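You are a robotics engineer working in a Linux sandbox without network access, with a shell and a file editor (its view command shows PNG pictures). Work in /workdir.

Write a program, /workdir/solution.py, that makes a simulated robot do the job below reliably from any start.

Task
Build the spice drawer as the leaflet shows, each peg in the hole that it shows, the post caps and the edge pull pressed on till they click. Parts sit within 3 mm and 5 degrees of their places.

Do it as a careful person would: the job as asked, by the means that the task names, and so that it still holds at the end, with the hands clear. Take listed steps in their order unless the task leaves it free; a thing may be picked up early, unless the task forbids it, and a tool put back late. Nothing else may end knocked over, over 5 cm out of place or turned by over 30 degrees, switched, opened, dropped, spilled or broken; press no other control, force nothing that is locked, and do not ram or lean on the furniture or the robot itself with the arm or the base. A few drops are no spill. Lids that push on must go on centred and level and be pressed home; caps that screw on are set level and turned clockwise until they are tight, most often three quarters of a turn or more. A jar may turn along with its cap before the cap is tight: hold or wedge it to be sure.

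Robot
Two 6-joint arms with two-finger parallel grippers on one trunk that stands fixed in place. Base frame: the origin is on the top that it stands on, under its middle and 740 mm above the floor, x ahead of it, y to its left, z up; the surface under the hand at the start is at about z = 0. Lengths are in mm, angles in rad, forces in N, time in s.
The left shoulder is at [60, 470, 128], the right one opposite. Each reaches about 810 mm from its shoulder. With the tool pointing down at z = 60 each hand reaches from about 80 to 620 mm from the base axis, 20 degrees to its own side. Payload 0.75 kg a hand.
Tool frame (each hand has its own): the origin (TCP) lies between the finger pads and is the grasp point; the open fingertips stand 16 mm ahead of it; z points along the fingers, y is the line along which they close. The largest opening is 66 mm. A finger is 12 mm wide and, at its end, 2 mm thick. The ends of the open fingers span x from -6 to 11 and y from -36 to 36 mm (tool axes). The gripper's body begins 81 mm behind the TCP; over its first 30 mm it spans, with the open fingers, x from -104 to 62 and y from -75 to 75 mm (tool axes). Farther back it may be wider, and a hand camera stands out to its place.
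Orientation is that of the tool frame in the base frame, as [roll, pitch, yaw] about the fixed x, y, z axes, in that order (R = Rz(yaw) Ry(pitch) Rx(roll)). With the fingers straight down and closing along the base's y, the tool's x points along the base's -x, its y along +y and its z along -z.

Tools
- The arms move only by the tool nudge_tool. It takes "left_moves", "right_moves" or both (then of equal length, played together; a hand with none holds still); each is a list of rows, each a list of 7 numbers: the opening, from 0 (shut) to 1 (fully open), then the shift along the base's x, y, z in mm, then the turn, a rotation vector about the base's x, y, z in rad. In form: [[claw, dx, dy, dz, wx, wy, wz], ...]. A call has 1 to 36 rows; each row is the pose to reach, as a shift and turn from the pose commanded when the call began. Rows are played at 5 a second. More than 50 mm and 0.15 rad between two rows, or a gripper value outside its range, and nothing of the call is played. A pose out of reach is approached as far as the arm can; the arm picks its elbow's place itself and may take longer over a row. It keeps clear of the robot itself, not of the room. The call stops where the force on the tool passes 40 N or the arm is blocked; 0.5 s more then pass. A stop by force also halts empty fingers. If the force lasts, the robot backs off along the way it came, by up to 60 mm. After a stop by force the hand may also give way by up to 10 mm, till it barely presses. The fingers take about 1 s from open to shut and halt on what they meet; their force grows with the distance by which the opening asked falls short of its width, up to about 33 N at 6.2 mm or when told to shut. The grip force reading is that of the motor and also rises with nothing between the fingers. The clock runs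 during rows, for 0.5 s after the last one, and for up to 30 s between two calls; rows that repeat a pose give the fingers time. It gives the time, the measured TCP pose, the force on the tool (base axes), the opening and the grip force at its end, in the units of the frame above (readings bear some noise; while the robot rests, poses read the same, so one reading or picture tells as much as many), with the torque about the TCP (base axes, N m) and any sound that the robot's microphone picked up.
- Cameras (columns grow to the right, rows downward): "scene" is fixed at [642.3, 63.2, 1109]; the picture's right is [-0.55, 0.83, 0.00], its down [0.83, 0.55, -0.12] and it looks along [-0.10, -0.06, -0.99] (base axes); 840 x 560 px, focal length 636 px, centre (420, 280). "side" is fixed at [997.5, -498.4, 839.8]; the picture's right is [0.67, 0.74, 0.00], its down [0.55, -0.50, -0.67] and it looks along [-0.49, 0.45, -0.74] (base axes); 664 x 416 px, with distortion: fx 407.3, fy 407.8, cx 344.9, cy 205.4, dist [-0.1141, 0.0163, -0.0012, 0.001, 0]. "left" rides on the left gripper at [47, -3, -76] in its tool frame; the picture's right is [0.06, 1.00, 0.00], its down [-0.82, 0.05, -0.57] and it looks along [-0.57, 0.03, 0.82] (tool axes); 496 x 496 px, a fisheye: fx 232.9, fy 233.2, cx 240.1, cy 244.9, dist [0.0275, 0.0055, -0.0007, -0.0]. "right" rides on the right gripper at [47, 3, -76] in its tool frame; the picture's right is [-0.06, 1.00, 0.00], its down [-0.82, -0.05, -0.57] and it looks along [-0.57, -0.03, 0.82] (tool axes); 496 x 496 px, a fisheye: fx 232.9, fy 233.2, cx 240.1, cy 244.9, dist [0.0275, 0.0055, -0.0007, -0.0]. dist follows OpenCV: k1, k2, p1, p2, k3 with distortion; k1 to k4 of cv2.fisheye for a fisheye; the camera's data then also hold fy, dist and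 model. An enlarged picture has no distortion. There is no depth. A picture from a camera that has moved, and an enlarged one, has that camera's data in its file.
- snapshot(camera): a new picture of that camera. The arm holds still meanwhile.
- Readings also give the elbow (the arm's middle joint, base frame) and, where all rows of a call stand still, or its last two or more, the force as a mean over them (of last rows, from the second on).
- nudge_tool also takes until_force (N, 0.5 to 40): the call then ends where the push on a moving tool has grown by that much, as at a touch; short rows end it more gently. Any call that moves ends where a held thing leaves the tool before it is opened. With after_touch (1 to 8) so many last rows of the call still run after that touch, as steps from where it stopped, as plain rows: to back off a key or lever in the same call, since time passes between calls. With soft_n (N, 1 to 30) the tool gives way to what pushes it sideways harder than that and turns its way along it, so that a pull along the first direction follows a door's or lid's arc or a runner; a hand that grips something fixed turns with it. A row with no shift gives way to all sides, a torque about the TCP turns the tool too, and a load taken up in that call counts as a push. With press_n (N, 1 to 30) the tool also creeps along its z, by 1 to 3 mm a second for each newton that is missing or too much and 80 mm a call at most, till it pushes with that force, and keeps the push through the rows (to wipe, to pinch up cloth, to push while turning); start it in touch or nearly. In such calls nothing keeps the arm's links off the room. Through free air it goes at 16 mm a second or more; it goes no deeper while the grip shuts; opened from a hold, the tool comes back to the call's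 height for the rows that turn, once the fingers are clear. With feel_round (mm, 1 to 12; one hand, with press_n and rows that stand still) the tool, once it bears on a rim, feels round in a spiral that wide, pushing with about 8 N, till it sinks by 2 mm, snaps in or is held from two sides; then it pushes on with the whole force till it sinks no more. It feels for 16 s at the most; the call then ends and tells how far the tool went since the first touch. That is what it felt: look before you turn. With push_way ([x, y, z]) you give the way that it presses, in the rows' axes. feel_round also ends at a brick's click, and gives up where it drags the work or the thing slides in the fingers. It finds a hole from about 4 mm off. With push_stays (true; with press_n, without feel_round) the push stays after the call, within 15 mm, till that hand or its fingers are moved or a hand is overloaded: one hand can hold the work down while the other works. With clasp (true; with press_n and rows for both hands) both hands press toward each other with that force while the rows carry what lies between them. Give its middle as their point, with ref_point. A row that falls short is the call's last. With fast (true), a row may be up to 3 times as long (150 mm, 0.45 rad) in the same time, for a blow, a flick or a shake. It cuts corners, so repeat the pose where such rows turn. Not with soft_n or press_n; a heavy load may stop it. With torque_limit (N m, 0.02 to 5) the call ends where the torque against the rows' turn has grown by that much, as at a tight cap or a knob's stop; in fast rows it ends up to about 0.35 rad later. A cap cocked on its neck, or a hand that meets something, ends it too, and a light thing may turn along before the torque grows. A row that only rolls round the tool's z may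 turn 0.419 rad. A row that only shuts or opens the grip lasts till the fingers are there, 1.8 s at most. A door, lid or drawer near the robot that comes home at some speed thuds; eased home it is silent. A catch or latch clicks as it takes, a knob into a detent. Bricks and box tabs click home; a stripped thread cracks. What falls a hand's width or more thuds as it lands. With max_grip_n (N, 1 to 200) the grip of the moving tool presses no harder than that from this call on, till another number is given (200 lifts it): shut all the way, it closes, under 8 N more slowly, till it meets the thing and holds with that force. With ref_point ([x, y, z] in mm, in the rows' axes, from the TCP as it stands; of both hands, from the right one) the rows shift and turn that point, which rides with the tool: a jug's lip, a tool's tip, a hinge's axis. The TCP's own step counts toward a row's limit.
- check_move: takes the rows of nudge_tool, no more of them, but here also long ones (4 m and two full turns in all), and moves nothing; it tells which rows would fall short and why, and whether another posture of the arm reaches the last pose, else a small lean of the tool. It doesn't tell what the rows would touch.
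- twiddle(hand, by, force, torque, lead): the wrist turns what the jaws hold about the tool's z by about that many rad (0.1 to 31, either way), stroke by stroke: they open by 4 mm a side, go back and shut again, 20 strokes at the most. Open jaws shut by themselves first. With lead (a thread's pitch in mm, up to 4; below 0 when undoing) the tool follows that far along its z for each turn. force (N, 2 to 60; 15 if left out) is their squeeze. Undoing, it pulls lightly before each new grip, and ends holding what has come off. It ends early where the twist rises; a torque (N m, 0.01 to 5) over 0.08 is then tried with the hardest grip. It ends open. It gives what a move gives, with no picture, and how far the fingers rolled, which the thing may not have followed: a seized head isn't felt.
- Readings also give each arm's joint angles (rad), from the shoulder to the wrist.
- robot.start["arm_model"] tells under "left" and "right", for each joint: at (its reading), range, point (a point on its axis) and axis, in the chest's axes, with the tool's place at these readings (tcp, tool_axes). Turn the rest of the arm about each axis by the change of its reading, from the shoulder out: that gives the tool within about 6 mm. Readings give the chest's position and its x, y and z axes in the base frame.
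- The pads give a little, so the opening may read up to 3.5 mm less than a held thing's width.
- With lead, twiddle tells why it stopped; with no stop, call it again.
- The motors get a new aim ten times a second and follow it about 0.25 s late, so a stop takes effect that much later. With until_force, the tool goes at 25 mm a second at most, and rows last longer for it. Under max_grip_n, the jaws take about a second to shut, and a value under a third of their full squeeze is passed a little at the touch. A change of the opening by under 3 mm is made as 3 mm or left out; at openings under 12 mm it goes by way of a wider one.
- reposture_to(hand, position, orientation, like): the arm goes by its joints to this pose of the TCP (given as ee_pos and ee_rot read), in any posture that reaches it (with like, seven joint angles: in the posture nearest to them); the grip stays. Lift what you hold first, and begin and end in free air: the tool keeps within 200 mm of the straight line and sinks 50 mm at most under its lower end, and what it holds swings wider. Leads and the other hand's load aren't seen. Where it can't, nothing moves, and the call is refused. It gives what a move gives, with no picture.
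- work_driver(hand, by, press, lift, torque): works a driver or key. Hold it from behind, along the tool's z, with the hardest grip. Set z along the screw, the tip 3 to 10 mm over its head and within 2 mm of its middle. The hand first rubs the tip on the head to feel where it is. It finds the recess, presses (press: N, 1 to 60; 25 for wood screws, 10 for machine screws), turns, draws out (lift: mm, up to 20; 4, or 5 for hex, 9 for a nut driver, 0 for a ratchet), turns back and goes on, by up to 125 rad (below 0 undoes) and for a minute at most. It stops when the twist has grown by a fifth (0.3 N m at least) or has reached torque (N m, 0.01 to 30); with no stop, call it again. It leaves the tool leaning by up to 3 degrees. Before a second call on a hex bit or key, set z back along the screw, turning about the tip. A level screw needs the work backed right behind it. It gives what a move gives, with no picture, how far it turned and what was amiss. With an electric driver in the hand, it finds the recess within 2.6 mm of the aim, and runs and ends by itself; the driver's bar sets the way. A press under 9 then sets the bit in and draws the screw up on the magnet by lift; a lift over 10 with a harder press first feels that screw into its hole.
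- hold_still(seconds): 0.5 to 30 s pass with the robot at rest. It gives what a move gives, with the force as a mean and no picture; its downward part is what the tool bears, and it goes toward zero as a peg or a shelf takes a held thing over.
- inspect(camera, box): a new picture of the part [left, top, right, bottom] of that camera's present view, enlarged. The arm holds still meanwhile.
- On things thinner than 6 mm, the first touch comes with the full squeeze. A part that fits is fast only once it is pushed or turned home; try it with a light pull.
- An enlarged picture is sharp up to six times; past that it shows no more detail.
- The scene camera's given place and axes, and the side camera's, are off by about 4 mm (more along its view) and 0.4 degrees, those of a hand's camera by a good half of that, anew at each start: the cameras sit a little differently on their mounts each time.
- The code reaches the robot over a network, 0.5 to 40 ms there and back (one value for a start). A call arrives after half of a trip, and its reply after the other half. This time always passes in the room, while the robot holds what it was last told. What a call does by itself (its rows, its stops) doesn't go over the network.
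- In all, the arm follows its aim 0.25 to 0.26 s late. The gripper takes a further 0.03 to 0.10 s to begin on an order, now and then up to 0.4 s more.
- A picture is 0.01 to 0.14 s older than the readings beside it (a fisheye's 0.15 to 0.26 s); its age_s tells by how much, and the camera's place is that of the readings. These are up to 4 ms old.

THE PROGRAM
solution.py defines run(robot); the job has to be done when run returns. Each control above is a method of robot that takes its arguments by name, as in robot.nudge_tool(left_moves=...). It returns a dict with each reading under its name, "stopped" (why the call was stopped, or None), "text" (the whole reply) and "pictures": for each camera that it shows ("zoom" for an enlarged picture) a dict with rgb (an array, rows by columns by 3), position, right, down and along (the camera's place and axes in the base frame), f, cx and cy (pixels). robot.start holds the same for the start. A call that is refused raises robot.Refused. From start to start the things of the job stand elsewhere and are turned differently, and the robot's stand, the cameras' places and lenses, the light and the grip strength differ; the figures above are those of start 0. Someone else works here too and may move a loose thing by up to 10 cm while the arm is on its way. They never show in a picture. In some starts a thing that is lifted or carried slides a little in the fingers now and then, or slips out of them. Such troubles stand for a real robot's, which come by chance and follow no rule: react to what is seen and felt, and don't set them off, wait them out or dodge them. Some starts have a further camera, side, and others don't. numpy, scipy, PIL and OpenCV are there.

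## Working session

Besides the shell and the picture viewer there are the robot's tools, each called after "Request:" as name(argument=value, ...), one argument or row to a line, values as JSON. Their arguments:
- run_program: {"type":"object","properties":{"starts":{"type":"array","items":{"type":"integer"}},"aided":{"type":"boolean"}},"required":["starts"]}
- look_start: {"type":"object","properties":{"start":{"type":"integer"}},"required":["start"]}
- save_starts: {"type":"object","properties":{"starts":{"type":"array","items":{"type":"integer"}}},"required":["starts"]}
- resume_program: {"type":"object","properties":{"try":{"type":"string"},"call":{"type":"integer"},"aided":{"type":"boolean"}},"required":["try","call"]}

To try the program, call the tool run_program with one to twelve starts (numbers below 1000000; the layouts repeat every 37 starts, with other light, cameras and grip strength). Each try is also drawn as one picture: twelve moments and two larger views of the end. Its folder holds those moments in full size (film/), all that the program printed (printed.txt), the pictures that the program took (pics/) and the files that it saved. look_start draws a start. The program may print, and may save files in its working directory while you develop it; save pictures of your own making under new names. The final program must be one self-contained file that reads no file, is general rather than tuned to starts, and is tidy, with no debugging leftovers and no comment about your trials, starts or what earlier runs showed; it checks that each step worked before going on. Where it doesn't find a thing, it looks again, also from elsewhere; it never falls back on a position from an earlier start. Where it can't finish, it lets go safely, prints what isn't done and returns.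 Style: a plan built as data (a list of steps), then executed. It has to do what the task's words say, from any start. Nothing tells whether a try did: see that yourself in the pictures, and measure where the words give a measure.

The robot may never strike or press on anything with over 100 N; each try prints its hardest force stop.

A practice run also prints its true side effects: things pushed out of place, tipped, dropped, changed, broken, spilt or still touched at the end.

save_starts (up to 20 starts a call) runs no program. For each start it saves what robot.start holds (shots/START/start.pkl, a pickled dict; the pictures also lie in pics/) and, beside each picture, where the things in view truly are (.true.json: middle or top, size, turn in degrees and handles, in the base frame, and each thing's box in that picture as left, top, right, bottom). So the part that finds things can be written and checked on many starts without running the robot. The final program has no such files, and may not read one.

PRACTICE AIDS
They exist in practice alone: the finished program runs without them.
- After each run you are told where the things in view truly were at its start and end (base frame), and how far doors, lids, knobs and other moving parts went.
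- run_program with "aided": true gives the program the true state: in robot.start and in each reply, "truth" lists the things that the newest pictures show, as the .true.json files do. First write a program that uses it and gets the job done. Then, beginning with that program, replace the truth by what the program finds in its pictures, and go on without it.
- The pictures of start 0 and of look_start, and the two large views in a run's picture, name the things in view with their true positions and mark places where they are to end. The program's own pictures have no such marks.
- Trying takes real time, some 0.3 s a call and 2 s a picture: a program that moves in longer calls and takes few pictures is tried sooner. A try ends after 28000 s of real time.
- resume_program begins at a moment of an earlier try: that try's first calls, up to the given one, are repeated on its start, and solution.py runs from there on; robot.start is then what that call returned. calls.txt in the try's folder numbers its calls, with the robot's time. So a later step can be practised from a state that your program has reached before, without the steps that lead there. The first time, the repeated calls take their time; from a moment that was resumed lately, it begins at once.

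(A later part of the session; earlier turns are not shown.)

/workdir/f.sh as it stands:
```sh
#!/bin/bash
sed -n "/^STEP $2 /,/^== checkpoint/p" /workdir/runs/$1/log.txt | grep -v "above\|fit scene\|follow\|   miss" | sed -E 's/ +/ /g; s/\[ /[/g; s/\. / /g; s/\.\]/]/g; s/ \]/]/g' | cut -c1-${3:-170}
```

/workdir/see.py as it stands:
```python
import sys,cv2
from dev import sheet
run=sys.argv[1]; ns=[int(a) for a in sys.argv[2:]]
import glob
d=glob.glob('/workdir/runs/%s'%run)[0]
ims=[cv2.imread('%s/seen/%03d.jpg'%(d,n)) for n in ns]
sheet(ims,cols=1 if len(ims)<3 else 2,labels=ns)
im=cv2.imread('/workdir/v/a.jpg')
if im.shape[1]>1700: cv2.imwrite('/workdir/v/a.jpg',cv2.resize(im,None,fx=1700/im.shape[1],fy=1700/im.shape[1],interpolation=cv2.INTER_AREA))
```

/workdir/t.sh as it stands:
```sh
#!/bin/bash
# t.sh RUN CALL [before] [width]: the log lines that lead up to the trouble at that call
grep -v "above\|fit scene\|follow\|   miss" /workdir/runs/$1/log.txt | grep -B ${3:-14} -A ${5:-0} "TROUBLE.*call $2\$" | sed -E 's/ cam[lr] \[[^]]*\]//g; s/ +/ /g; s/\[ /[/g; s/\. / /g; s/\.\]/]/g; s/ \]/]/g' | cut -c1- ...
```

View /workdir/v/a.jpg

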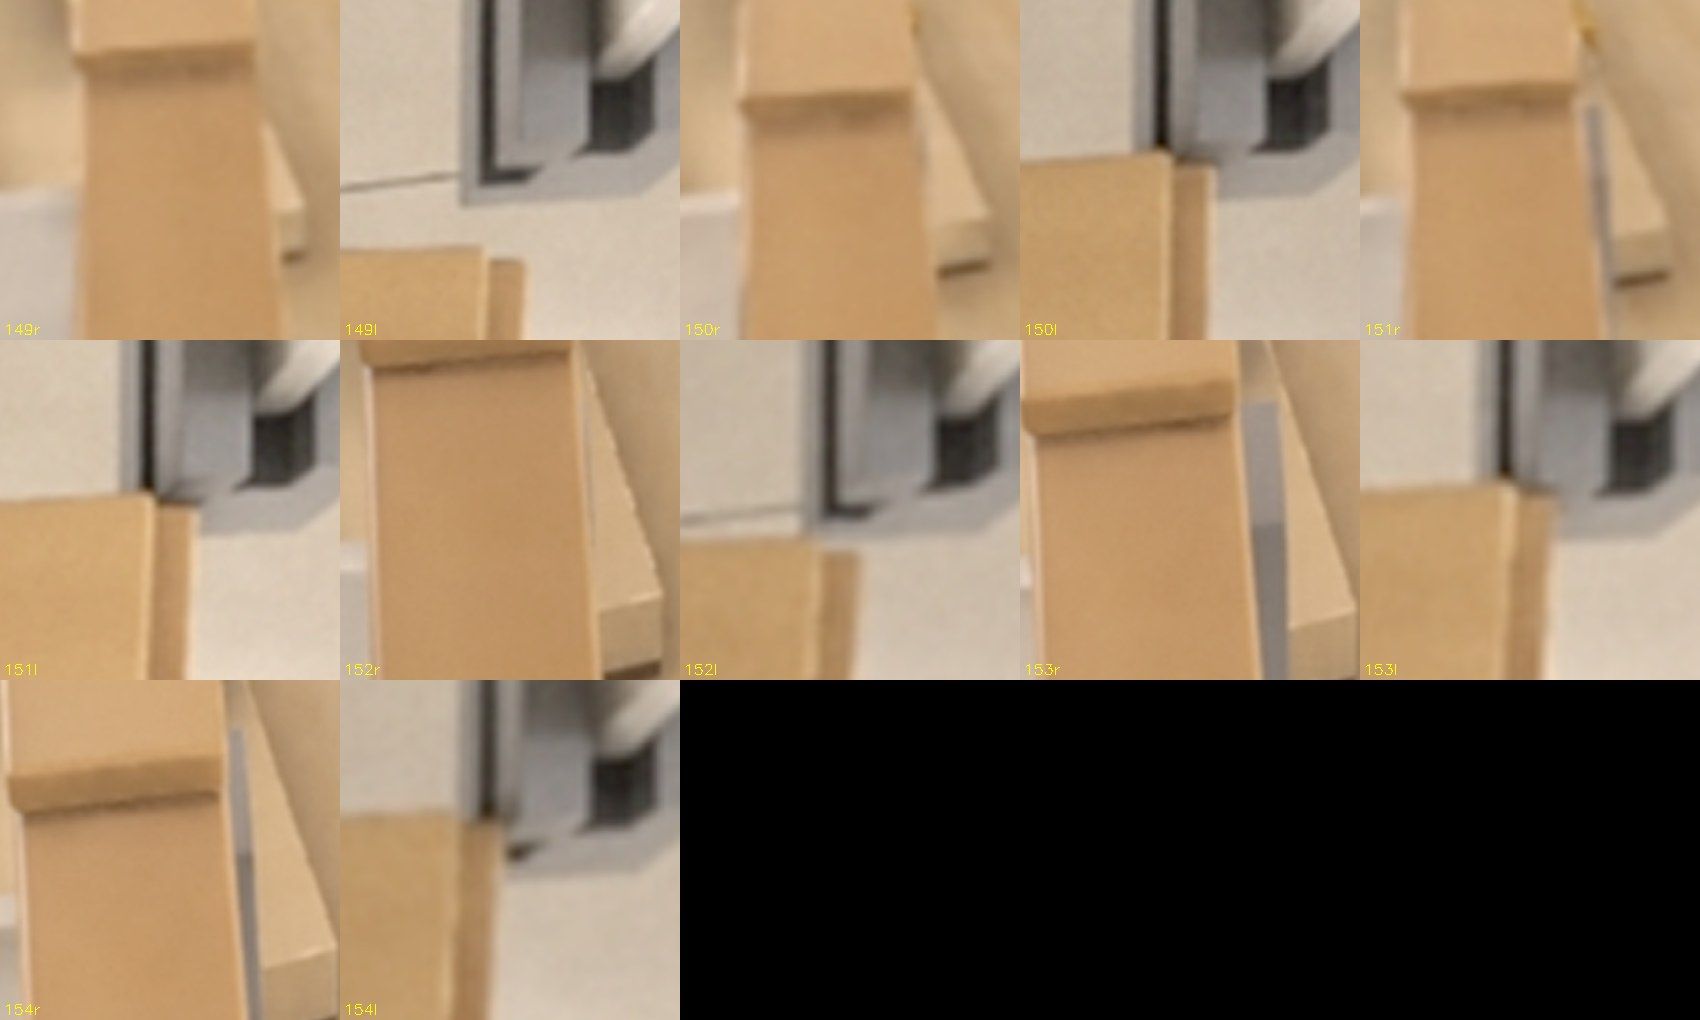

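```bash
cd /workdir; ./t.sh 038_start63 829 5; ./t.sh 038_start63 857 5;  echo; ./t.sh 038_start60 814 5; echo; ./t.sh 038_start54 1071 6; ./t.sh 038_start54 1103 5 170 8; echo; ./t.sh 038_start59 698 12 200 6; echo;  ./t.sh 038_start53 1437 5; ./t.sh 038_start60 1753 5; ./t.sh 038_start62 1959 5
```

```text
 route 0.8 [426.8 -325.2 9] [('r', array([15 , 0 , 68.2]), 'h180 p0.52 r1')]
 #177 hand r drawer 0.82/97 back 0.75/456 [-0.3 0 0 -0.6 -0 0.1] err[2.7 10.1 0]
 ribs back panel [9.3 -4.8]
 #178 hand r drawer 0.91/80 back 0.81/493 [-0.4 -0.2 -0 -0.4 -0 -0.1] err[2.8 10.4 -0]
 closed r 10.3 off [0.9 -0.2 -0.6 0.2 0 0] F 33.2
TROUBLE the fingers didn't close on the back panel call 829
 route 0.8 [422.2 -325.1 9.1] [('r', array([15 , 0 , 68.2]), 'h180 p0.52 r1')]
 #191 hand r drawer 0.81/98 back 0.83/631 [0 -0.2 -0 -0.6 0 0.1] err[2.4 9.8 -0]
 ribs back panel [42.4 -5.9]
 #192 hand r drawer 0.93/77 back 0.85/591 [0 -0.6 -0 -0.7 0 -0.1] err[2.2 9.8 -0.1]
 closed r 10.3 off [-0 -1.4 -0.5 0.4 -0.1 -0.1] F 33.2
TROUBLE the fingers didn't close on the back panel call 857

 route 1.5 [423.6 -337.5 9] [('r', array([15 , 0 , 68.2]), 'h180 p0.52 r1')]
 #168 hand r drawer 0.75/81 back 0.85/586 [-0 1.1 0 0.3 -0 0.1] err[0.2 -2.5 0]
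 ribs back panel [24.1 -11.2]
 #169 hand r drawer 0.81/68 back 0.89/657 [-0.2 0 0.1 -0.1 -0 0] err[0.3 -2.4 0.1]
 closed r 10.2 off [1.4 0.5 -1.7 -0.2 -0.2 -0.1] F 32.5
TROUBLE the fingers didn't close on the back panel call 814

 watch 1.5 [-152 38.1 69.7] y [0.9 -0.1 -0.5]
 #210 hand r l long 0.73/546 [0.1 -0.5 -0.5 -0.2 -0.3 -0.4] err[-13.1 -1.9 -0.9]
 route 7.9 [478.3 35.6 224.6] [('r', array([-12.3, -0 , 42.6]), 'h179 p0.24 r1'), ('l', array([9.7, 0 , 6.5]), 'h0 p2.75 r0'), ('r', array([3.7, 0 , 51.8]), 'h180 p0.65 r
 #211 hand l long 0.74/671 [-0.3 0.9 0.3 -0.6 -0 0.5] err[-12.3 -2.2 -0.2]
 #212 hand l long 0.74/693 [-0.4 -0.3 -0.5 0 0 -0.2] err[-13.3 -1.1 -0.4]
 closed l 9.8 off [-1.2 -2.2 0.1 0 -0.2 0.1] F 32.6
TROUBLE the fingers didn't close on the long divider call 1071
 #220 hand r l long 0.74/774 [0.1 -0.1 0.2 -0.1 0.5 -0.1] err[-13.3 -1.9 -0.6]
 route 7.9 [479.3 35.7 225] [('r', array([-12.2, 0.1, 42.4]), 'h179 p0.23 r1'), ('l', array([9.7, 0 , 6.5]), 'h0 p2.75 r0'), ('r', array([3.7, 0 , 51.8]), 'h180 p0.65 r1'
 #221 hand l long 0.84/677 [-0.5 0.9 -0.2 -0.2 0.1 0] err[-12.6 -1.1 -1.1]
 #222 hand l long 0.77/700 [-0.4 0.1 -0.3 -0.1 0.1 0.1] err[-13.3 -1.3 -0.9]
 closed l 9.8 off [-0.5 -2.2 -1 0.2 0.1 0.2] F 32.8
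TROUBLE the fingers didn't close on the long divider call 1103
 watch 1.7 [-172.5 48.8 130.2] y [0.9 -0.1 -0.5]
 #230 hand r l long 0.69/638 [-0.4 -0.2 1 0.1 -0.9 -0.1] err[-12.9 -1.6 0.4]
 route 7.9 [479.4 36.1 226.8] [('r', array([-11 , 0.3, 42.3]), 'h180 p0.25 r1'), ('l', array([9.7, 0 , 6.5]), 'h0 p2.75 r0'), ('r', array([3.7, 0 , 51.8]), 'h180 p0.65 r1
 #231 hand l long 0.83/672 [0 0.6 -0.1 -0.3 0 0] err[-11.8 -1.7 0.2]
 #232 hand l long 0.72/698 [0 0.2 -0.3 -0.3 0 0.4] err[-12.2 -1.7 0.5]
 closed l 9.8 off [-1 -2.6 -0.8 0.1 -0 -0.1] F 33.5
TROUBLE the fingers didn't close on the long divider call 1139
 watch 1.7 [-196.1 50 90.1] y [0.9 -0.1 -0.5]

 seat plain side panel 0.77/586 [0 -0.3 -0.2 -0.4 -0 0.2]
== checkpoint 11 call 666 robot time 1037.4 real 1491 cpu 207
STEP 11 the oak front panel at (108, 0) on the drawer bottom
 route 1.3 [204.5 -428.1 1.1] [('r', array([-39.7, 0 , 65.3]), 'h0 p0.65 r1')]
 #140 hand r drawer 0.29/2 oak 0.84/477 [0.2 0.3 -0 -0.2 0.1 -0] err[4.9 -0.9 1.1]
 ribs oak front panel [-10.2 13.4]
TROUBLE the oak front panel stands the other way round call 671
 route 5.9 [204.5 -428.2 1.1] [('r', array([20.3, 0 , 65.3]), 'h0 p0.65 r0')]
 #149 hand r oak 0.80/427 [-0.2 -2 -0 -0.3 -0.1 0.3] err[8.2 0.1 1.1]
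 ribs oak front panel [28 -12.1]
 #150 hand r oak 0.81/437 [0 -0.6 -0 -0.3 -0.1 0.1] err[7.8 0 1]
 closed r 0.0 off [3.8 0.8 25.1 -0.2 1.3 0.5] F 25.0
TROUBLE the fingers didn't close on the oak front panel call 698
 route 6.0 [203.2 -428.8 1] [('r', array([20.3, 0 , 65.3]), 'h0 p0.65 r0')]
 travel r [1 -0.5 2.5 -0.5 1.6 2.4] vias 0 short inf [30 26.1]
TROUBLE no clear way for the right arm call 711
TROUBLE nudge_tool was refused: row 8 steps farther than a row can; nothing moved call 712
TROUBLE nudge_tool was refused: row 8 steps farther than a row can; nothing moved call 713
TROUBLE nudge_tool was refused: row 8 steps farther than a row can; nothing moved call 714

STEP 16 the cap at (108, -128) on the drawer bottom
 route 7.7 [543.5 247.2 27.1] [('l', array([-12.8, 0 , 11.9]), 'h-0 p0.13 r0'), ('r', array([21.9, 0 , 2.8]), 'h180 p1.44 r0')]
 #277 hand l drawer 0.67/37 cap 0.81/210 [0.4 -0.1 -0.1 -0 -0 0.4]
 #278 hand l drawer 0.78/14 cap 0.74/205 [-0.1 -0.4 -0.1 0 -0 -0.2]
 closed l 0.0 off [-1.3 -0.4 -1.9 0.1 -0.3 -0] F 24.2
TROUBLE the fingers didn't close on the cap call 1437
 #340 hand l drawer 0.74/170 cap 0.81/227 [-0.1 0 -0.1 -0.1 -0 0.4]
 closed l 27.6 off [0.3 -0.6 -0.2 -0.2 -0.2 -0] F 33.2
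 #341 hand r cap 0.78/210 [-6.3 -0.6 6 -0.1 1.1 -0.2]
 #342 hand r cap 0.81/194 [-0.4 -0.2 -0.4 -0 -0.2 -0]
 closed r 0.0 off [-0.4 0.3 -0.6 0 0.2 -0.4] F 25.9
TROUBLE the fingers didn't close on the cap call 1753
STEP 16 the cap at (108, -128) on the drawer bottom
 route 7.6 [503.5 312.7 27.1] [('l', array([-0 , -12.8, 11.9]), 'h90 p0.13 r0'), ('r', array([0 , 21.9, 2.8]), 'h-90 p1.44 r0')]
 #359 hand l cap 0.81/246 [0.2 -0.4 -0.2 -0.6 -0 -0.1]
 #360 hand l cap 0.83/197 [0.4 0.1 -0.1 0 -0 -0.1]
 closed l 0.0 off [1.1 -1.1 -2.1 0.1 0.3 -0.1] F 25.7
TROUBLE the fingers didn't close on the cap call 1959
```

```bash
cd /workdir; ./f.sh 038_start54 20 200 | sed -E 's/ cam[lr] \[[^]]*\]//g' | head -22; echo; ./f.sh 038_start57 20 200 | sed -E 's/ cam[lr] \[[^]]*\]//g'| head -22; echo; ./f.sh 038_start60 20 200 | sed -E 's/ cam[lr] \[[^]]*\]//g'| head -22
```

```text
STEP 20 the edge pull at (108, 0) on the drawer bottom
 stance [-6 -1 -0 -0 -0 -10.9] 2.4 room 9.4 as is 25.0
 pinch left 0.5 [0 148 -10] [0.8 -4.7 -8.8]
 pinch right 0.5 [-30 -148 -10] [0 3 -9.6]
 #376 hand l drawer 0.95/72
 #377 hand r drawer 0.90/121
 tips [array([0.6, 143.3, -10.9]), array([-29.4, -143.6, -10.8])] [array([-1.9, 4 , 0.8]), array([-4.1, -4.6, -0.3])] [array([0., 0., 0]), array([0., 0., 0])]
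 tips [array([0.4, 143.3, -11.2]), array([-28.9, -143.4, -10.8])] [array([-2.4, 9.9, 0.6]), array([-3.5, -9.5, 1.9])] [array([0., 0., 0]), array([0., 0., 0])]
 tips [array([-0.8, 143.1, -13.7]), array([-28.4, -143.5, -11.2])] [array([0.6, 15.2, 2.6]), array([-4.9, -14 , 3.1])] [array([0., 0., 0]), array([0., 0., 0])]
 tips [array([-2.7, 143.1, -14]), array([-23.3, -144.3, -11.6])] [array([-2.8, 17.2, 3.3]), array([5.1, -10 , -1.2])] [array([0., 0., 0]), array([0., 0., 0])]
 slid 0.2 [1.2 -0.1 0 0 -0 1.7]
 tips [array([-2.4, 142.3, -13.9]), array([-21.8, -146.6, -11])] [array([-3.4, 15.7, -0.1]), array([4.3, -11.5, -0.6])] [array([1.1, -0.8, 0]), array([-1.4, -0.3, 0])]
 slid 0.5 [2.2 -1.6 0 0 -0 2]
 tips [array([-1.6, 141.7, -13.8]), array([-22.9, -149 , -11.8])] [array([-2.6, 15.5, 0.3]), array([5.8, -12.9, -1.1])] [array([1.9, -1.2, 0]), array([-2.8, -0.2, 0])]
 slid 0.8 [2 -3.2 0 0 -0 1.6]
 tips [array([2.4, 144.9, -13.7]), array([-33.6, -142.4, -12.5])] [array([-1.4, 15.8, -0.9]), array([3 , -11.1, -0.9])] [array([2.3, -1 , 0]), array([-3.5, 0.8, 0])]
 slid 1 [-1.4 1 0 0 0 -1.3]
 tips [array([1.8, 145 , -13.6]), array([-33.8, -142.4, -12.6])] [array([1.2, 13.1, 0.3]), array([1.4, -11 , -0.4])] [array([1.6, -0.6, 0]), array([-2.7, 0.4, 0])]
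 slid 1 [-1.7 1 0 0 0 -1.2]
 tips [array([0.8, 145.2, -13.9]), array([-33.9, -142.5, -12.5])] [array([-1.6, 15.6, 0.5]), array([0.2, -10.9, -2.5])] [array([1.2, -0.4, 0]), array([-1.9, 0.1, 0])]
 slid 1 [-2.3 1.2 0 0 0 -1]
 believed [-2.3 1.2 0 0 0 -1]

STEP 20 the edge pull at (108, 0) on the drawer bottom
 route 10.6 [612.1 225 36.2] [('l', array([9.1, 29.2, 3]), 'h-90 p1.05 r0'), ('r', array([9.1, -35.7, 4.8]), 'h90 p0.65 r1')]
 #372 hand l drawer 0.91/121 edge 0.61/352 [-0.5 0.8 0.1 0.3 0.1 0.4]
 #373 hand l drawer 0.91/75 edge 0.60/356 [-0.4 -0.3 0.1 -0.1 0.1 -0.4]
 closed l 40.6 off [0.2 -0.9 -1.1 0.1 0 -0.2] F 33.1
 #374 hand r edge 0.75/838 [-1.5 -0.1 0.6 0.7 0.5 0.3]
 #375 hand r edge 0.79/814 [0.5 0.1 0.3 0.3 -0.3 -0.1]
 closed r 40.6 off [-1.4 -0.5 1.1 0.1 0.1 -0.1] F 32.9
 watch 3.5 [-144.2 138.8 88.2] y [1 -0.3 -0]
 #376 hand r l drawer 0.73/254 edge 0.74/1662 [1 -0.3 1.8 -0.9 -0.2 -0.1]
 look [0.7 -2.6 40.4] tilt [-0.1 0.6 -0.4] F [-2.4 -0.9 0.6] call 1860
 #377 hand r l drawer 0.80/281 edge 0.75/1435 [-0 0 0.1 -0.2 -0.1 0.3]
 look [-0.4 4.1 21.5] tilt [3.7 2.8 -0.2] F [0.7 0.9 0] call 1865
 near [5.1 4.8 14.6] tilt [3.7 4.9 -0.2] F [-5.7 -2.3 0.2] call 1866
 down [4.7 4.7 8.8] tilt [4.2 5.4 -0.3] F [5.6 2 4] call 1867
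 drawn [-2.5 4.9 8.7] tilt [3.9 4.9 -0.3] F [14.5 3.4 0.3] call 1868
 level [-2.5 3.4 7.9] tilt [3.9 -0.8 -0.1] F [12.9 3.1 0.5] call 1869
 back [-0.6 3.7 0.4] tilt [3.4 0.5 -0] F [-5.6 -2.6 0.8] call 1870
 sunk [0.9 3.5 -0.1] tilt [4.1 0.4 -0.1] F [0.8 -0.5 6.9] call 1871
 #378 hand r l drawer 0.78/220 edge 0.76/1264 [-0 -0 -0.2 -0.5 -0 0.2]
 look [0.7 3.7 0.1] tilt [4 0.5 0.1] F [0.8 -0.5 6.9] call 1875
 slid [-1.2 -1.1 1.1] tilt [4.1 0.2 0.3] F [6.6 7.3 0.3] call 1876

STEP 20 the edge pull at (108, 0) on the drawer bottom
 route 5.5 [612.5 275.2 36.2] [('l', array([9.1, 12.8, 5.7]), 'h-90 p0.92 r0'), ('r', array([9.1, -35.7, 4.8]), 'h90 p0.65 r1')]
 #383 hand l drawer 0.67/157 edge 0.65/441 [0.2 -0 0.1 0.3 0 0.2]
 #384 hand l drawer 0.71/116 edge 0.60/457 [-0.1 -0.7 -0 0.1 0 0.2]
 closed l 40.4 off [0.1 0.1 -0.2 -0.2 -0.1 0.1] F 32.9
 #385 hand r edge 0.80/788 [0.1 0.5 -1.1 -0.5 -0.1 -0.4]
 #386 hand r edge 0.78/834 [0.6 0.1 0.2 -0.2 -0.1 -0]
 closed r 40.4 off [0 -0.9 -0.5 0.1 -0.1 0.2] F 32.7
 watch 3.3 [-175.7 95 91.8] y [0.9 -0.4 -0]
 #387 hand r l drawer 0.77/192 edge 0.73/1524 [0.2 0.1 1.5 0.5 -0.4 0.1]
 look [1.1 1.8 52.1] tilt [-0.5 -0.7 0.2] F [-3.3 -2.5 0.4] call 2021
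 #388 hand r l drawer 0.82/293 edge 0.75/1220 [-0 -0.3 -0.2 0.2 0.2 -0.2]
 look [-1.2 6.3 23.1] tilt [4 2.3 -0.4] F [0.1 0.5 1.2] call 2026
 near [5 4.6 16.8] tilt [4.2 4.8 -0.1] F [-4.5 -1.1 0.3] call 2027
 down [4.6 4.5 8.6] tilt [4.2 5.2 -0.1] F [0.9 0.1 5.9] call 2028
 drawn [-1.6 3.9 8.9] tilt [3.9 4.9 -0.1] F [10.7 2.1 -1] call 2029
 level [-1.7 3 8.1] tilt [3.8 -1 -0.3] F [9.6 3.3 -0.1] call 2030
 back [-0 4.1 6.8] tilt [3.8 0.1 0.3] F [-4.3 -2.2 2.1] call 2031
 sunk [1.3 3 -0] tilt [3.9 -0.1 -0.2] F [-1.6 -1.8 4.7] call 2032
 #389 hand r l drawer 0.89/316 edge 0.78/1157 [0.1 -0.3 0.4 -0.3 0.9 0.1]
 look [0.5 3.1 0.3] tilt [4.6 -0.1 -0.1] F [-1.6 -1.8 4.7] call 2036
 slid [-0.9 -0.7 1.1] tilt [4.2 0.2 0.2] F [6.6 6.9 -0.5] call 2037
```

```bash
cd /workdir; sed -n 690,715p runs/038_start59/calls.txt | cut -c1-200; ./t.sh 038_start57 594 14 200; ./t.sh 038_start58 105 22;  ./t.sh 038_start58 372 5
```

```text
690 1067.0 s nudge_tool
691 1068.0 s nudge_tool
692 1069.1 s nudge_tool
693 1071.2 s nudge_tool
694 1072.6 s nudge_tool
695 1075.1 s nudge_tool
696 1076.5 s nudge_tool
697 1078.5 s nudge_tool
698 1080.6 s nudge_tool
699 1082.0 s nudge_tool
700 1083.5 s nudge_tool
701 1085.6 s nudge_tool
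702 1086.4 s nudge_tool
703 1086.4 s inspect
704 1087.0 s inspect
705 1087.6 s inspect
706 1088.1 s inspect
707 1088.3 s inspect
708 1088.6 s inspect
709 1088.9 s inspect
710 1089.0 s inspect
711 1090.5 s nudge_tool
712 1091.9 s nudge_tool
713 1093.3 s nudge_tool
714 1094.7 s nudge_tool
 pinch left 1.6 [0 148 -10] [3.1 -3.7 -8.8]
 pinch right 1.6 [-55 -148 -10] [-0.2 1 -10]
 #118 hand l drawer 0.81/406
 #119 hand r drawer 0.78/155
 tips [array([3.3, 147.1, -10.3]), array([-55.8, -145.6, -10.1])] [array([-1.4, 4.8, 1]), array([-6.7, -6.6, 0.6])] [array([0., 0., 0]), array([0., 0., 0])]
 tips [array([3.7, 147.1, -10.2]), array([-55.8, -145.6, -10.1])] [array([-1.8, 11.4, 0.1]), array([-8.8, -14.4, 4.9])] [array([0., 0., 0]), array([0., 0., 0])]
 tips [array([4.1, 147.1, -10.5]), array([-55.7, -145.7, -10.1])] [array([-0.1, 14.7, 2.1]), array([-3.4, -13.8, 5.6])] [array([0., 0., 0]), array([0., 0., 0])]
 tips [array([4.8, 150.1, -10]), array([-51.5, -144 , -9.4])] [array([-2.3, 18.9, 1.8]), array([4.4, -9.4, -1.3])] [array([0., 0., 0]), array([0., 0., 0])]
 slid 0.2 [2.7 2.6 0 0 -0 0.7]
 tips [array([5.8, 152.2, -9.8]), array([-56.1, -142.2, -8.9])] [array([-1.8, 18.3, 2.5]), array([4.1, -6.8, 0.7])] [array([0 , -0.3, 0]), array([-1.7, -0.9, 0])]
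 slid 0.5 [0.9 4 0 0 0 -0.4]
 tips [array([5.9, 152.6, -9]), array([-57.7, -142.9, -8.6])] [array([-0.6, 19.3, 1.9]), array([3.6, -5.2, 2.2])] [array([-0.2, -0.6, 0]), array([-2.6, -2.2, 0])]
 slid 0.8 [0.1 3.8 0 0 -0 -0.7]
 ! 594 nudge_tool ["left joints allow a turn about the tool's z of: [5.411, -0.524]", "right joints allow a turn about the tool's z of: [3.84, -2.094]", 'stops so far: 1', 'stopped in row 4 (left hand
TROUBLE the arms met something as they slid the drawer call 594
STEP 0 the peg at (-66, 64) on the drawer bottom
 route 0.0 [412.8 218.6 19] [('l', array([-0 , -2.3, 31.5]), 'h90 p0.39 r0')]
 #33 hand l peg 0.68/222 [0 0.9 -0.1 0.9 0.1 -0] err[-7.1 12.1 -0.2]
 #34 hand l peg 0.67/219 [-0.3 1 -0.1 -0.1 -0 -0] err[-7.4 13.1 -0.3]
 closed l 16.5 off [0.8 0.5 -0 -0 -0 0.1] F 32.9
 watch 4.3 [79 -141.7 37.4] y [1 -0.1 -0]
 #35 hand l r drawer 0.82/765 peg 0.85/331 [-0.7 0.4 0.7 0.1 0.8 -0] err[-5.5 9.7 0.2]
 look [-0.3 0.9 51.3] tilt [-0.6 0 -0.4] F [-0.9 1.4 -0.5] call 77
 lined [0.2 0.3 13.8] tilt [-0 0.2 0] F [0.5 -0.2 1.1] call 79
 #36 hand l r drawer 0.79/592 peg 0.82/402 [-0 0 0.1 -0.1 0.3 -0] err[-4.8 9.6 0.5]
 look [-0 -0.3 13.6] tilt [-0.9 0.2 -0.2] F [0.5 -0.2 1.1] call 83
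 felt [-0.4 0.9 6.5] tilt [0.3 -0.2 0.3] F [0.6 -1.4 1.3] call 84
 #37 hand l r drawer 0.79/562 peg 0.82/373 [0.4 0.1 0.1 -0.6 3.3 -0] err[-5.5 9.6 0.7]
 look [0.3 -0.4 6.9] tilt [-2.9 -1 0.2] F [0.6 -1.4 1.3] call 88
 home [0.5 -0.2 1.6] tilt [0.2 -0.2 0.2] F [4.8 -6.9 1.7] call 89
 #38 hand l r drawer 0.80/519 peg 0.80/367 [0 -0 -0.1 0.2 -0.1 0] err[-5.2 9.5 0.4]
 look [0.6 -0.3 1.5] tilt [0.5 -0.1 0.1] F [4.8 -6.9 1.7] call 93
 home [0.8 -1.5 1.4] tilt [-0.2 -0.4 -0] F [0.2 0.8 3.1] call 94
 #39 hand l r drawer 0.81/510 peg 0.77/362 [-0.2 -0.1 0.1 0.5 -2 0] err[-5.1 10.2 0.3]
 look [0.6 -0.1 1.4] tilt [2.1 0 0.1] F [0.2 0.8 3.1] call 98
 #40 hand l r drawer 0.81/817 peg 0.20/444 [-0.7 0.1 -0.4 -1.2 0.5 0] err[-19.3 72.3 12.5]
 seat peg 0.20/444 [-0.7 0.1 -0.4 -1.2 0.5 0]
TROUBLE the peg didn't stay in its place call 105
 tips [array([-12.1, 147.2, -10.7]), array([4.8, -144.7, -9.5])] [array([6.7, 12.7, 0.4]), array([0.7, -8.1, 0.8])] [array([-3.4, 0.2, 0]), array([-0.4, -2.5, 0])]
 slid 1 [-0.4 1.6 0 -0 0 -0.6]
 believed [-0.4 1.6 0 -0 -0 -0.6]
 seen [4.3 0.5 0 0 0 -0.9]
 stance [0 0 0 0 0 0] 3.2 room 10.0 as is 3.2
TROUBLE there is no way to get a peg to its place call 372
```

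```bash
cd /workdir; ./py see.py 038_start58 39 40; grep -n "   !" runs/038_start58/log.txt | head -5 | cut -c1-600;  grep -h "   !" runs/038_start57/log.txt | head -2 | cut -c1-900; ./f.sh 038_start57 20 200 | sed -E 's/ cam[lr] \[[^]]*\]//g'| sed -n 22,34p;  ./f.sh 038_start60 20 200 | sed -E 's/ cam[lr] \[[^]]*\]//g'| sed -n 22,34p
```

```text
   ! 594 nudge_tool ["left joints allow a turn about the tool's z of: [5.411, -0.524]", "right joints allow a turn about the tool's z of: [3.84, -2.094]", 'stops so far: 1', 'stopped in row 4 (left hand): the arm was blocked (hand on something outside); the commanded pose is now the measured one']
   ! 665 nudge_tool ["left joints allow a turn about the tool's z of: [2.269, -3.665]", "right joints allow a turn about the tool's z of: [3.665, -2.269]", 'stops so far: 2', 'stopped in row 5 (left hand): the arm was blocked (hand on something outside); the commanded pose is now the measured one']
 slid [-1.2 -1.1 1.1] tilt [4.1 0.2 0.3] F [6.6 7.3 0.3] call 1876
 flat [-1.1 -1.1 1.5] tilt [0.3 -0.1 0.1] F [-4.4 -2.1 2.6] call 1877
 #379 hand r l drawer 0.82/308 edge 0.74/1383 [0.3 0 0.3 0.7 0.7 0.1]
 look [-0.3 -1 0.6] tilt [0.5 -0.1 -0] F [-4.4 -2.1 2.6] call 1881
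 force 4 [-0.1 -0.4 0.4] tilt [-0.2 0.2 0.1] F [-4.7 -4.1 4] call 1882
 force 8 [0.4 -0 0.2] tilt [0.1 0.2 -0.1] F [2.1 1.2 11.1] call 1883
 force 12 [-0.2 -0.2 -0.3] tilt [0.1 0.2 -0] F [4.9 1.7 13.1] call 1884
 force 16 [-0.5 -0.6 -0.6] tilt [-0 0.2 0] F [7.7 2.8 16.5] call 1885
 force 20 [-0.7 -0.7 -0.8] tilt [-0.3 0.5 0.4] F [4.1 3.3 19.2] call 1886
 force 24 [-0.8 -0.7 -1.2] tilt [-0.3 0.6 0.6] F [8.9 3.9 24.2] call 1887
 force 28 [-1.1 -0.8 -1.5] tilt [-0.6 0.7 0.8] F [2.5 1.9 24] call 1888
 ! 1889 nudge_tool ["right joints allow a turn about the tool's z of: [0.873, -5.061]", 'stops so far: 4', 'stopped in row 4 (right hand): the held thing left the tool; the commanded pose is now the m
TROUBLE the edge pull slipped out of the fingers call 1889
 slid [-0.9 -0.7 1.1] tilt [4.2 0.2 0.2] F [6.6 6.9 -0.5] call 2037
 flat [-1.1 -0.8 1.7] tilt [0.2 -0.1 0.2] F [-1.2 1 1.6] call 2038
 #390 hand r l drawer 0.85/314 cap 0.38/237 edge 0.79/1178 [-0 0.1 -0.3 0.6 0.2 0.1]
 look [-0.2 -0.8 1.2] tilt [0.2 -0.2 0.2] F [-1.2 1 1.6] call 2042
 force 4 [0.4 -0.4 1.2] tilt [-0.1 -0.1 0.1] F [0.3 -0.2 2.8] call 2043
 force 8 [-0.4 -0.2 0.8] tilt [-0.1 0.1 0.1] F [-0.4 -1.4 7.2] call 2044
 force 12 [-0.3 -0.4 0.3] tilt [-0.2 0.3 0.4] F [2.4 0.7 11.5] call 2045
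 force 16 [-0.2 -0.5 -0.3] tilt [-0.5 0.4 0.5] F [1.2 1 14.3] call 2046
 force 20 [-0.3 -0.4 -0.8] tilt [-0.7 0.3 0.7] F [5 2.8 17.6] call 2047
 force 24 [-0.4 -0.5 -0.9] tilt [-0.6 0.4 0.7] F [6.2 3.7 22.5] call 2048
 force 28 [-0.6 -0.8 -0.7] tilt [-0.6 0.3 0.9] F [7.8 5.2 25.5] call 2049
 ! 2050 nudge_tool ["right joints allow a turn about the tool's z of: [0.873, -5.061]", 'heard: snap', 'stopped in row 4 (right hand): the held thing left the tool; the commanded pose is now the measu
TROUBLE the edge pull slipped out of the fingers call 2050
```

View /workdir/v/a.jpg

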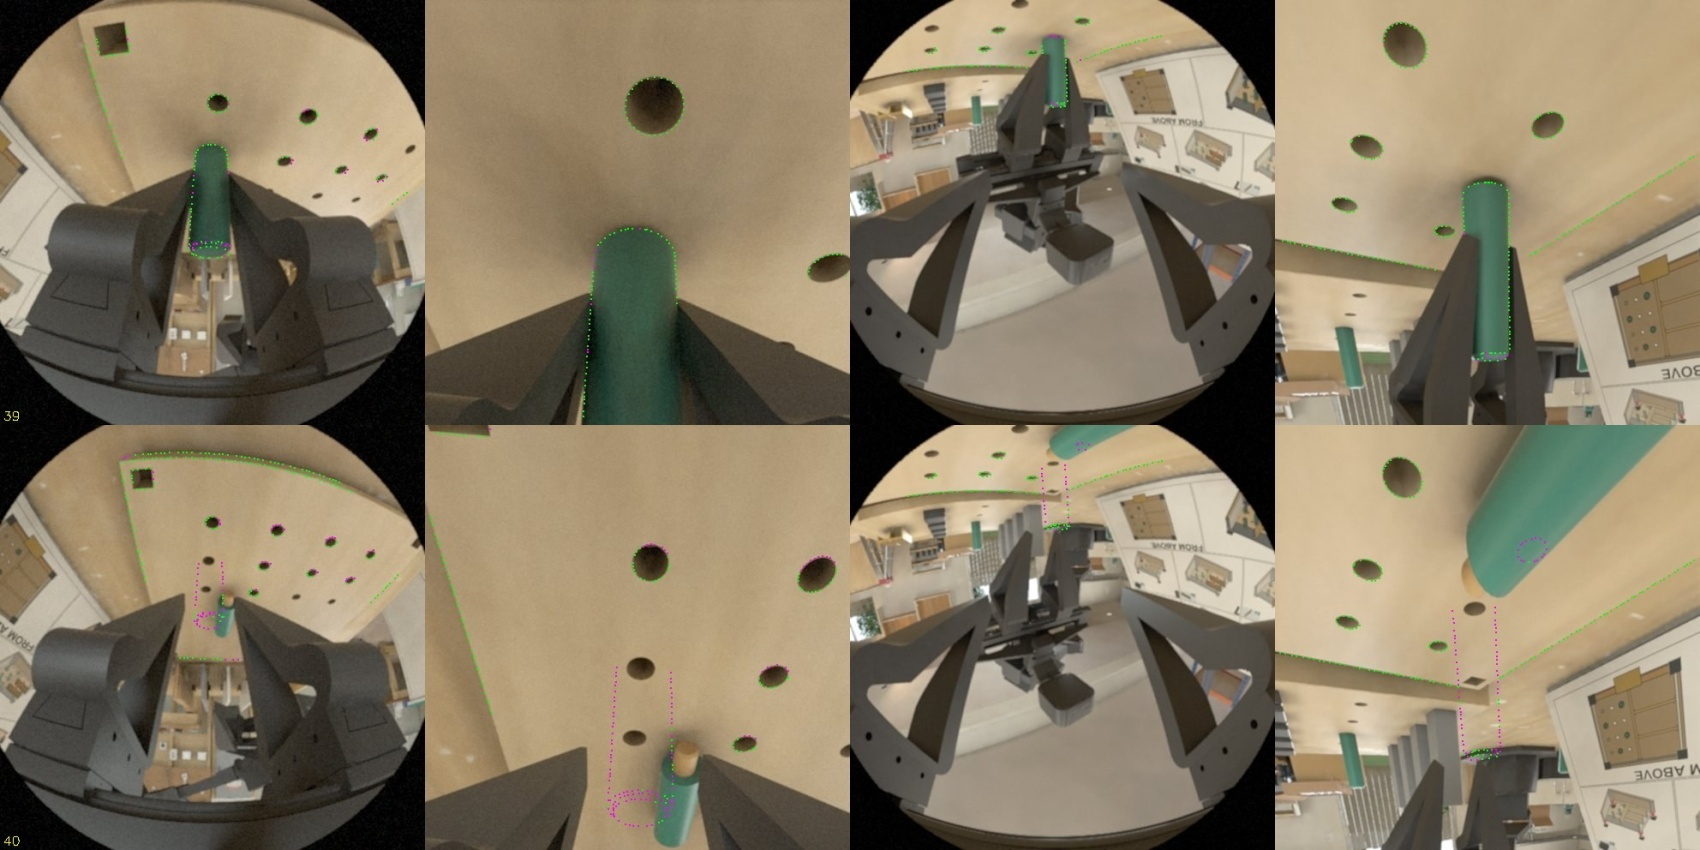

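```bash
cd /workdir; ./f.sh 038_start62 5 200 | sed -E 's/ cam[lr] \[[^]]*\]//g'| head -40; ./t.sh 038_start54 399 12
```

```text
STEP 5 the post at (108, 128) on the drawer bottom
 route 1.0 [363.5 258.6 19] [('l', array([0 , 4.8, 65.7]), 'h-90 p0.92 r0')]
 #83 hand l drawer 0.72/275 post 0.93/469 [0.1 -1.4 -0.2 -0.6 -0.1 0.3] err[4.4 5.6 -0]
 #84 hand l drawer 0.81/227 post 0.95/500 [0 0.2 0 -0.1 0 -0.2] err[4.5 5.8 0]
 closed l 21.1 off [-0.7 0.4 -0.8 0.1 0.3 0.2] F 33.0
 watch 4.0 [-1.8 -255.9 111.8] y [0.1 1 0]
 #85 hand l r drawer 0.92/552 post 0.84/835 [1.7 -0 -0.3 -0 1.3 0] err[4 5.2 1.1]
 look [0.1 -0.1 50.9] tilt [1.5 0 0.1] F [-2.1 2.4 -0.6] call 364
 lined [0.8 -1.5 17.9] tilt [-0.1 -0 -0.1] F [0.8 -0.2 1.7] call 366
 #86 hand l r drawer 0.83/561 post 0.83/801 [0.4 0.1 -0.6 0.1 -0.1 0.4] err[4 5.4 1]
 look [1.6 -1.4 17.8] tilt [-0.5 -0.3 0.6] F [0.8 -0.2 1.7] call 370
 lined [-1 0.7 16.1] tilt [0 0.1 0] F [-0.2 0.1 1.2] call 372
 lined [0.7 0.3 17.2] tilt [0.1 -0 0.3] F [1.3 -0.3 1.1] call 374
 lined [-0.2 0.9 14.5] tilt [0.2 0.1 -0] F [-1.5 2.3 -0.8] call 376
 felt [-0.3 -0.4 13.2] tilt [-0.2 -0.2 -0.2] F [-2.4 2.1 3.7] call 377
 lined [-0.3 -0.6 19] tilt [-0.1 -0 -0] F [0 1.3 2.3] call 379
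 #87 hand l r drawer 0.82/585 post 0.82/810 [-0.1 0 0.2 -0 0.4 0.3] err[4.3 5.7 1.9]
 look [-0.3 -0.2 19.7] tilt [0.1 -0.1 0.5] F [0 1.3 2.3] call 383
 lined [0.1 -0.1 15.1] tilt [-0 -0.3 -0.1] F [0.2 0.9 -0.3] call 385
 felt [-0.6 -0.8 13.9] tilt [-0.5 -0.1 -0.1] F [-2.5 0.9 6] call 386
 lined [0 -0.4 18.5] tilt [-0.1 0.4 -0] F [1.4 -0.9 0.4] call 388
 #88 hand l r drawer 0.82/565 post 0.81/815 [0.6 0.1 -0.5 0.1 0.4 0.3] err[4 5.4 0.8]
 look [0.2 0.2 17.7] tilt [0.3 0.1 0.4] F [1.4 -0.9 0.4] call 392
 lined [-0 -0.5 15.5] tilt [0 -0 -0.2] F [0.7 0.2 1.3] call 394
 felt [-0.3 -0.4 13.1] tilt [-0.4 -0.3 0.1] F [-3.9 2.6 6] call 395
 lined [-0 0.8 17.5] tilt [0.1 -0.1 0.1] F [0.3 -1.2 1.1] call 397
 #89 hand l r drawer 0.81/566 post 0.79/810 [0.4 0.1 -0.3 0.1 0.5 0.4] err[3.3 5.2 1]
 look [0.3 1 17.8] tilt [0.5 -0.3 0.6] F [0.3 -1.2 1.1] call 401
 lined [0.5 0.2 17] tilt [-0.2 -0.1 -0] F [0.7 -1 1.3] call 403
 felt [0 -0.5 13.4] tilt [-0.6 -0.3 -0.1] F [-2.6 2.9 6.7] call 404
 lined [-0.4 -0.5 16] tilt [0.2 -0.1 -0] F [-0.1 -0.8 0.8] call 406
 #90 hand l r drawer 0.82/573 post 0.79/815 [-0.2 0 0.2 0.1 0.4 0.4] err[4.1 5.8 0]
 look [-0 0.4 15.9] tilt [0.6 -0.3 0.6] F [-0.1 -0.8 0.8] call 410
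 lined [-0.9 1.3 16.2] tilt [-0 -0 0.1] F [0.3 1.2 0.4] call 412
 lined [-0.6 -2.4 18.7] tilt [-0.1 -0 0.1] F [1 -0.3 0.7] call 414
 lined [-3 0.8 16.6] tilt [-0 0.2 -0.1] F [1.5 0.3 0] call 416
 felt [-3.1 -0.6 14.2] tilt [-0.7 0.3 -0.4] F [-0.2 -0.4 5.7] call 417
 lined [2.1 -0.5 15] tilt [0.1 -0.1 0] F [0.9 -1.2 0] call 419
 #91 hand l r drawer 0.81/567 post 0.78/820 [0.3 0.1 -0.3 0 0.1 0.5] err[3.7 5.6 0.5]
 look [1.7 -0.6 15.4] tilt [-0 -0.1 0.6] F [0.9 -1.2 0] call 423
 look [0.3 -0.2 0.1] tilt [-0.3 -0.4 -0.3] F [1.7 0.8 6.1] call 370
 #87 hand l r drawer 0.90/472 post 0.83/747 [-0.1 -0.3 -0.1 0.2 0.2 -0.1] err[-12.8 -2.9 0.1]
 seat post 0.83/747 [-0.1 -0.3 -0.1 0.2 0.2 -0.1]
== checkpoint 06 call 379 robot time 543.1 real 767 cpu 106
STEP 6 the post at (-108, -128) on the drawer bottom
 route 3.2 [396.4 191.7 19] [('l', array([-4.8, 0 , 75.7]), 'h0 p0.92 r0')]
 #90 hand l drawer 0.78/329 post 0.86/462 [0.4 -0.1 0 -0.3 1 0] err[-12.5 -2.2 0.2]
 #91 hand l drawer 0.82/299 post 0.79/543 [0.2 -0.1 0.1 0.1 -0 0] err[-12.3 -2.4 0.2]
 closed l 20.8 off [0.1 0.4 -0.2 -0.1 0.1 0.2] F 32.5
 watch 4.5 [108 -114.3 68.3] y [1 0.1 -0]
 #92 hand l r drawer 0.90/545 post 0.82/747 [-2.7 0.2 -5.5 0.7 -5.5 -0.1] err[-12.3 -2.7 1.7]
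 look [4.8 -1.4 49.7] tilt [1 -5.5 -0.7] F [-1.1 2.5 -0.2] call 399
TROUBLE the post has slid too far in the fingers call 399
```

```bash
cd /workdir; ./py see.py 038_start62 87 91; ./f.sh 038_start62 5 220 | grep "hand l r" | sed -E 's/err\[[^]]*\]//' | sed -n '1,14p'; ./f.sh 038_start62 5 220 | tail -12
```

```text
 #85 hand l r drawer 0.92/552 post 0.84/835 [1.7 -0 -0.3 -0 1.3 0]  caml [-0.3 -0 0.9 -0.1 0.1 -0.1] camr [-1.9 -0.2 1.2 -0.1 0.1 0.4]
 #86 hand l r drawer 0.83/561 post 0.83/801 [0.4 0.1 -0.6 0.1 -0.1 0.4]  caml [-0.2 -0.1 -1.1 -0.3 0.4 0.1] camr [-0.1 -0.1 0 0 -0.1 -0]
 #87 hand l r drawer 0.82/585 post 0.82/810 [-0.1 0 0.2 -0 0.4 0.3]  caml [-0.5 0.2 0 -0.2 0.2 0.1] camr [-0 -0 -0.1 0 0.2 0.1]
 #88 hand l r drawer 0.82/565 post 0.81/815 [0.6 0.1 -0.5 0.1 0.4 0.3]  caml [-0.5 -0.4 -0.7 -0 0.1 0.3] camr [0.2 -0 0.1 -0 -0.1 -0]
 #89 hand l r drawer 0.81/566 post 0.79/810 [0.4 0.1 -0.3 0.1 0.5 0.4]  caml [-0.2 0.4 -0.1 -0.1 0.1 0.1] camr [-0.1 0.1 -0 -0 -0.1 -0]
 #90 hand l r drawer 0.82/573 post 0.79/815 [-0.2 0 0.2 0.1 0.4 0.4]  caml [-0.3 -0.3 -0.2 -0 0.2 0.2] camr [0.1 0 -0.1 -0 0.1 0]
 #91 hand l r drawer 0.81/567 post 0.78/820 [0.3 0.1 -0.3 0 0.1 0.5]  caml [-0.7 0.4 -0.3 -0.2 0.1 0] camr [-0 0 -0 -0 0 0]
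 #92 hand l r drawer 0.79/568 post 0.75/824 [-0.1 0.1 -0 0 0.3 0.6]  caml [0 -0.1 -0 0.1 0 0.1] camr [0.2 0 0.3 0 -0.1 -0]
 #93 hand l r drawer 0.81/566 post 0.77/825 [0 0.1 0.1 -0.1 0.1 0.4]  caml [0.1 -0.4 0 -0.1 0 0.1] camr [-0.1 0.3 -0.1 0.1 0 0]
 #102 hand l r drawer 0.91/543 post 0.77/829 [-1.2 -0.1 0.3 -0.2 -0.8 0.6]  caml [-0.7 0.3 -0.3 -0.4 0.2 -0] camr [-1.9 -0.2 1.3 -0 0.1 0.4]
 #103 hand l r drawer 0.81/562 post 0.76/814 [0.3 0.1 0.1 0.1 0.5 0.3]  caml [-0.5 -0.4 -0.5 -0.3 0.3 0.2] camr [-0.2 0 -0 -0 -0.1 0]
 #104 hand l r drawer 0.82/558 post 0.75/823 [0.1 0.1 0 0.1 1.1 0.3]  caml [-0.5 -0.3 -0.1 -0.1 0.3 0.4] camr [0 0.1 -0.2 0.1 -0 0]
 #105 hand l r drawer 0.79/554 post 0.74/820 [-0.1 0 -0.1 0.2 0.4 0.4]  caml [-0.5 -0 -0 -0 0.2 0.1] camr [0 0.2 0 -0 0 -0]
 #106 hand l r drawer 0.75/560 post 0.74/818 [0.1 0 0.2 0 0.3 0.6]  caml [-0.5 0 -0.1 -0.1 0 0.1] camr [-0 0 0 -0 -0 0]
 lined [-0.9 1 16.9] tilt [0 0.2 -0] F [2 -1.4 0.7] call 965
 lined [-0.3 0.4 15.4] tilt [-0.1 -0.2 -0.2] F [-0.3 0.1 1.2] call 967
 lined [0.8 -0.2 18] tilt [0 0.2 0.2] F [0.9 -0.3 0.6] call 969
 felt [0.9 -0 7.2] tilt [-0.2 0.2 0.2] F [1.5 -0.2 1] call 970
 #175 hand l r drawer 0.75/471 post 0.67/779 [0.6 0 6.9 0.1 -1.5 0.2] err[4 6.5 0.3] caml [-0 -4.9 -2 1.2 -0.7 2.2] camr [0.1 0 0.2 0 -0 -0]
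 look [2.3 -0.2 7.2] tilt [-0.6 -2.1 -0.1] F [1.5 -0.2 1] call 974
 home [2.1 -0.7 -0.1] tilt [-0.3 -1 -0] F [-1.2 0.7 10.1] call 975
 #176 hand l r drawer 0.81/459 post 0.73/782 [-1.9 -0.1 -0.1 -0.1 0.5 -0] err[4.5 5.6 1] caml [-0.8 -0.1 1.7 -0.5 0.2 -0] camr [0.1 -0 -0.2 -0 -0 -0]
 look [1.5 -0.5 0.8] tilt [-0.3 -0.9 0.2] F [-1.2 0.7 10.1] call 979
 #177 hand l r drawer 0.80/391 post 0.86/670 [0.7 -0.4 -0.3 0.2 0.1 -0.1] err[4.7 6.6 -0.2] caml [0.7 2.1 1.5 -0.5 1 -2.1] camr [0.1 0 0 0 -0 0]
 seat post 0.86/670 [0.7 -0.4 -0.3 0.2 0.1 -0.1]
== checkpoint 06 call 988 robot time 1335.4 real 1840 cpu 224
```

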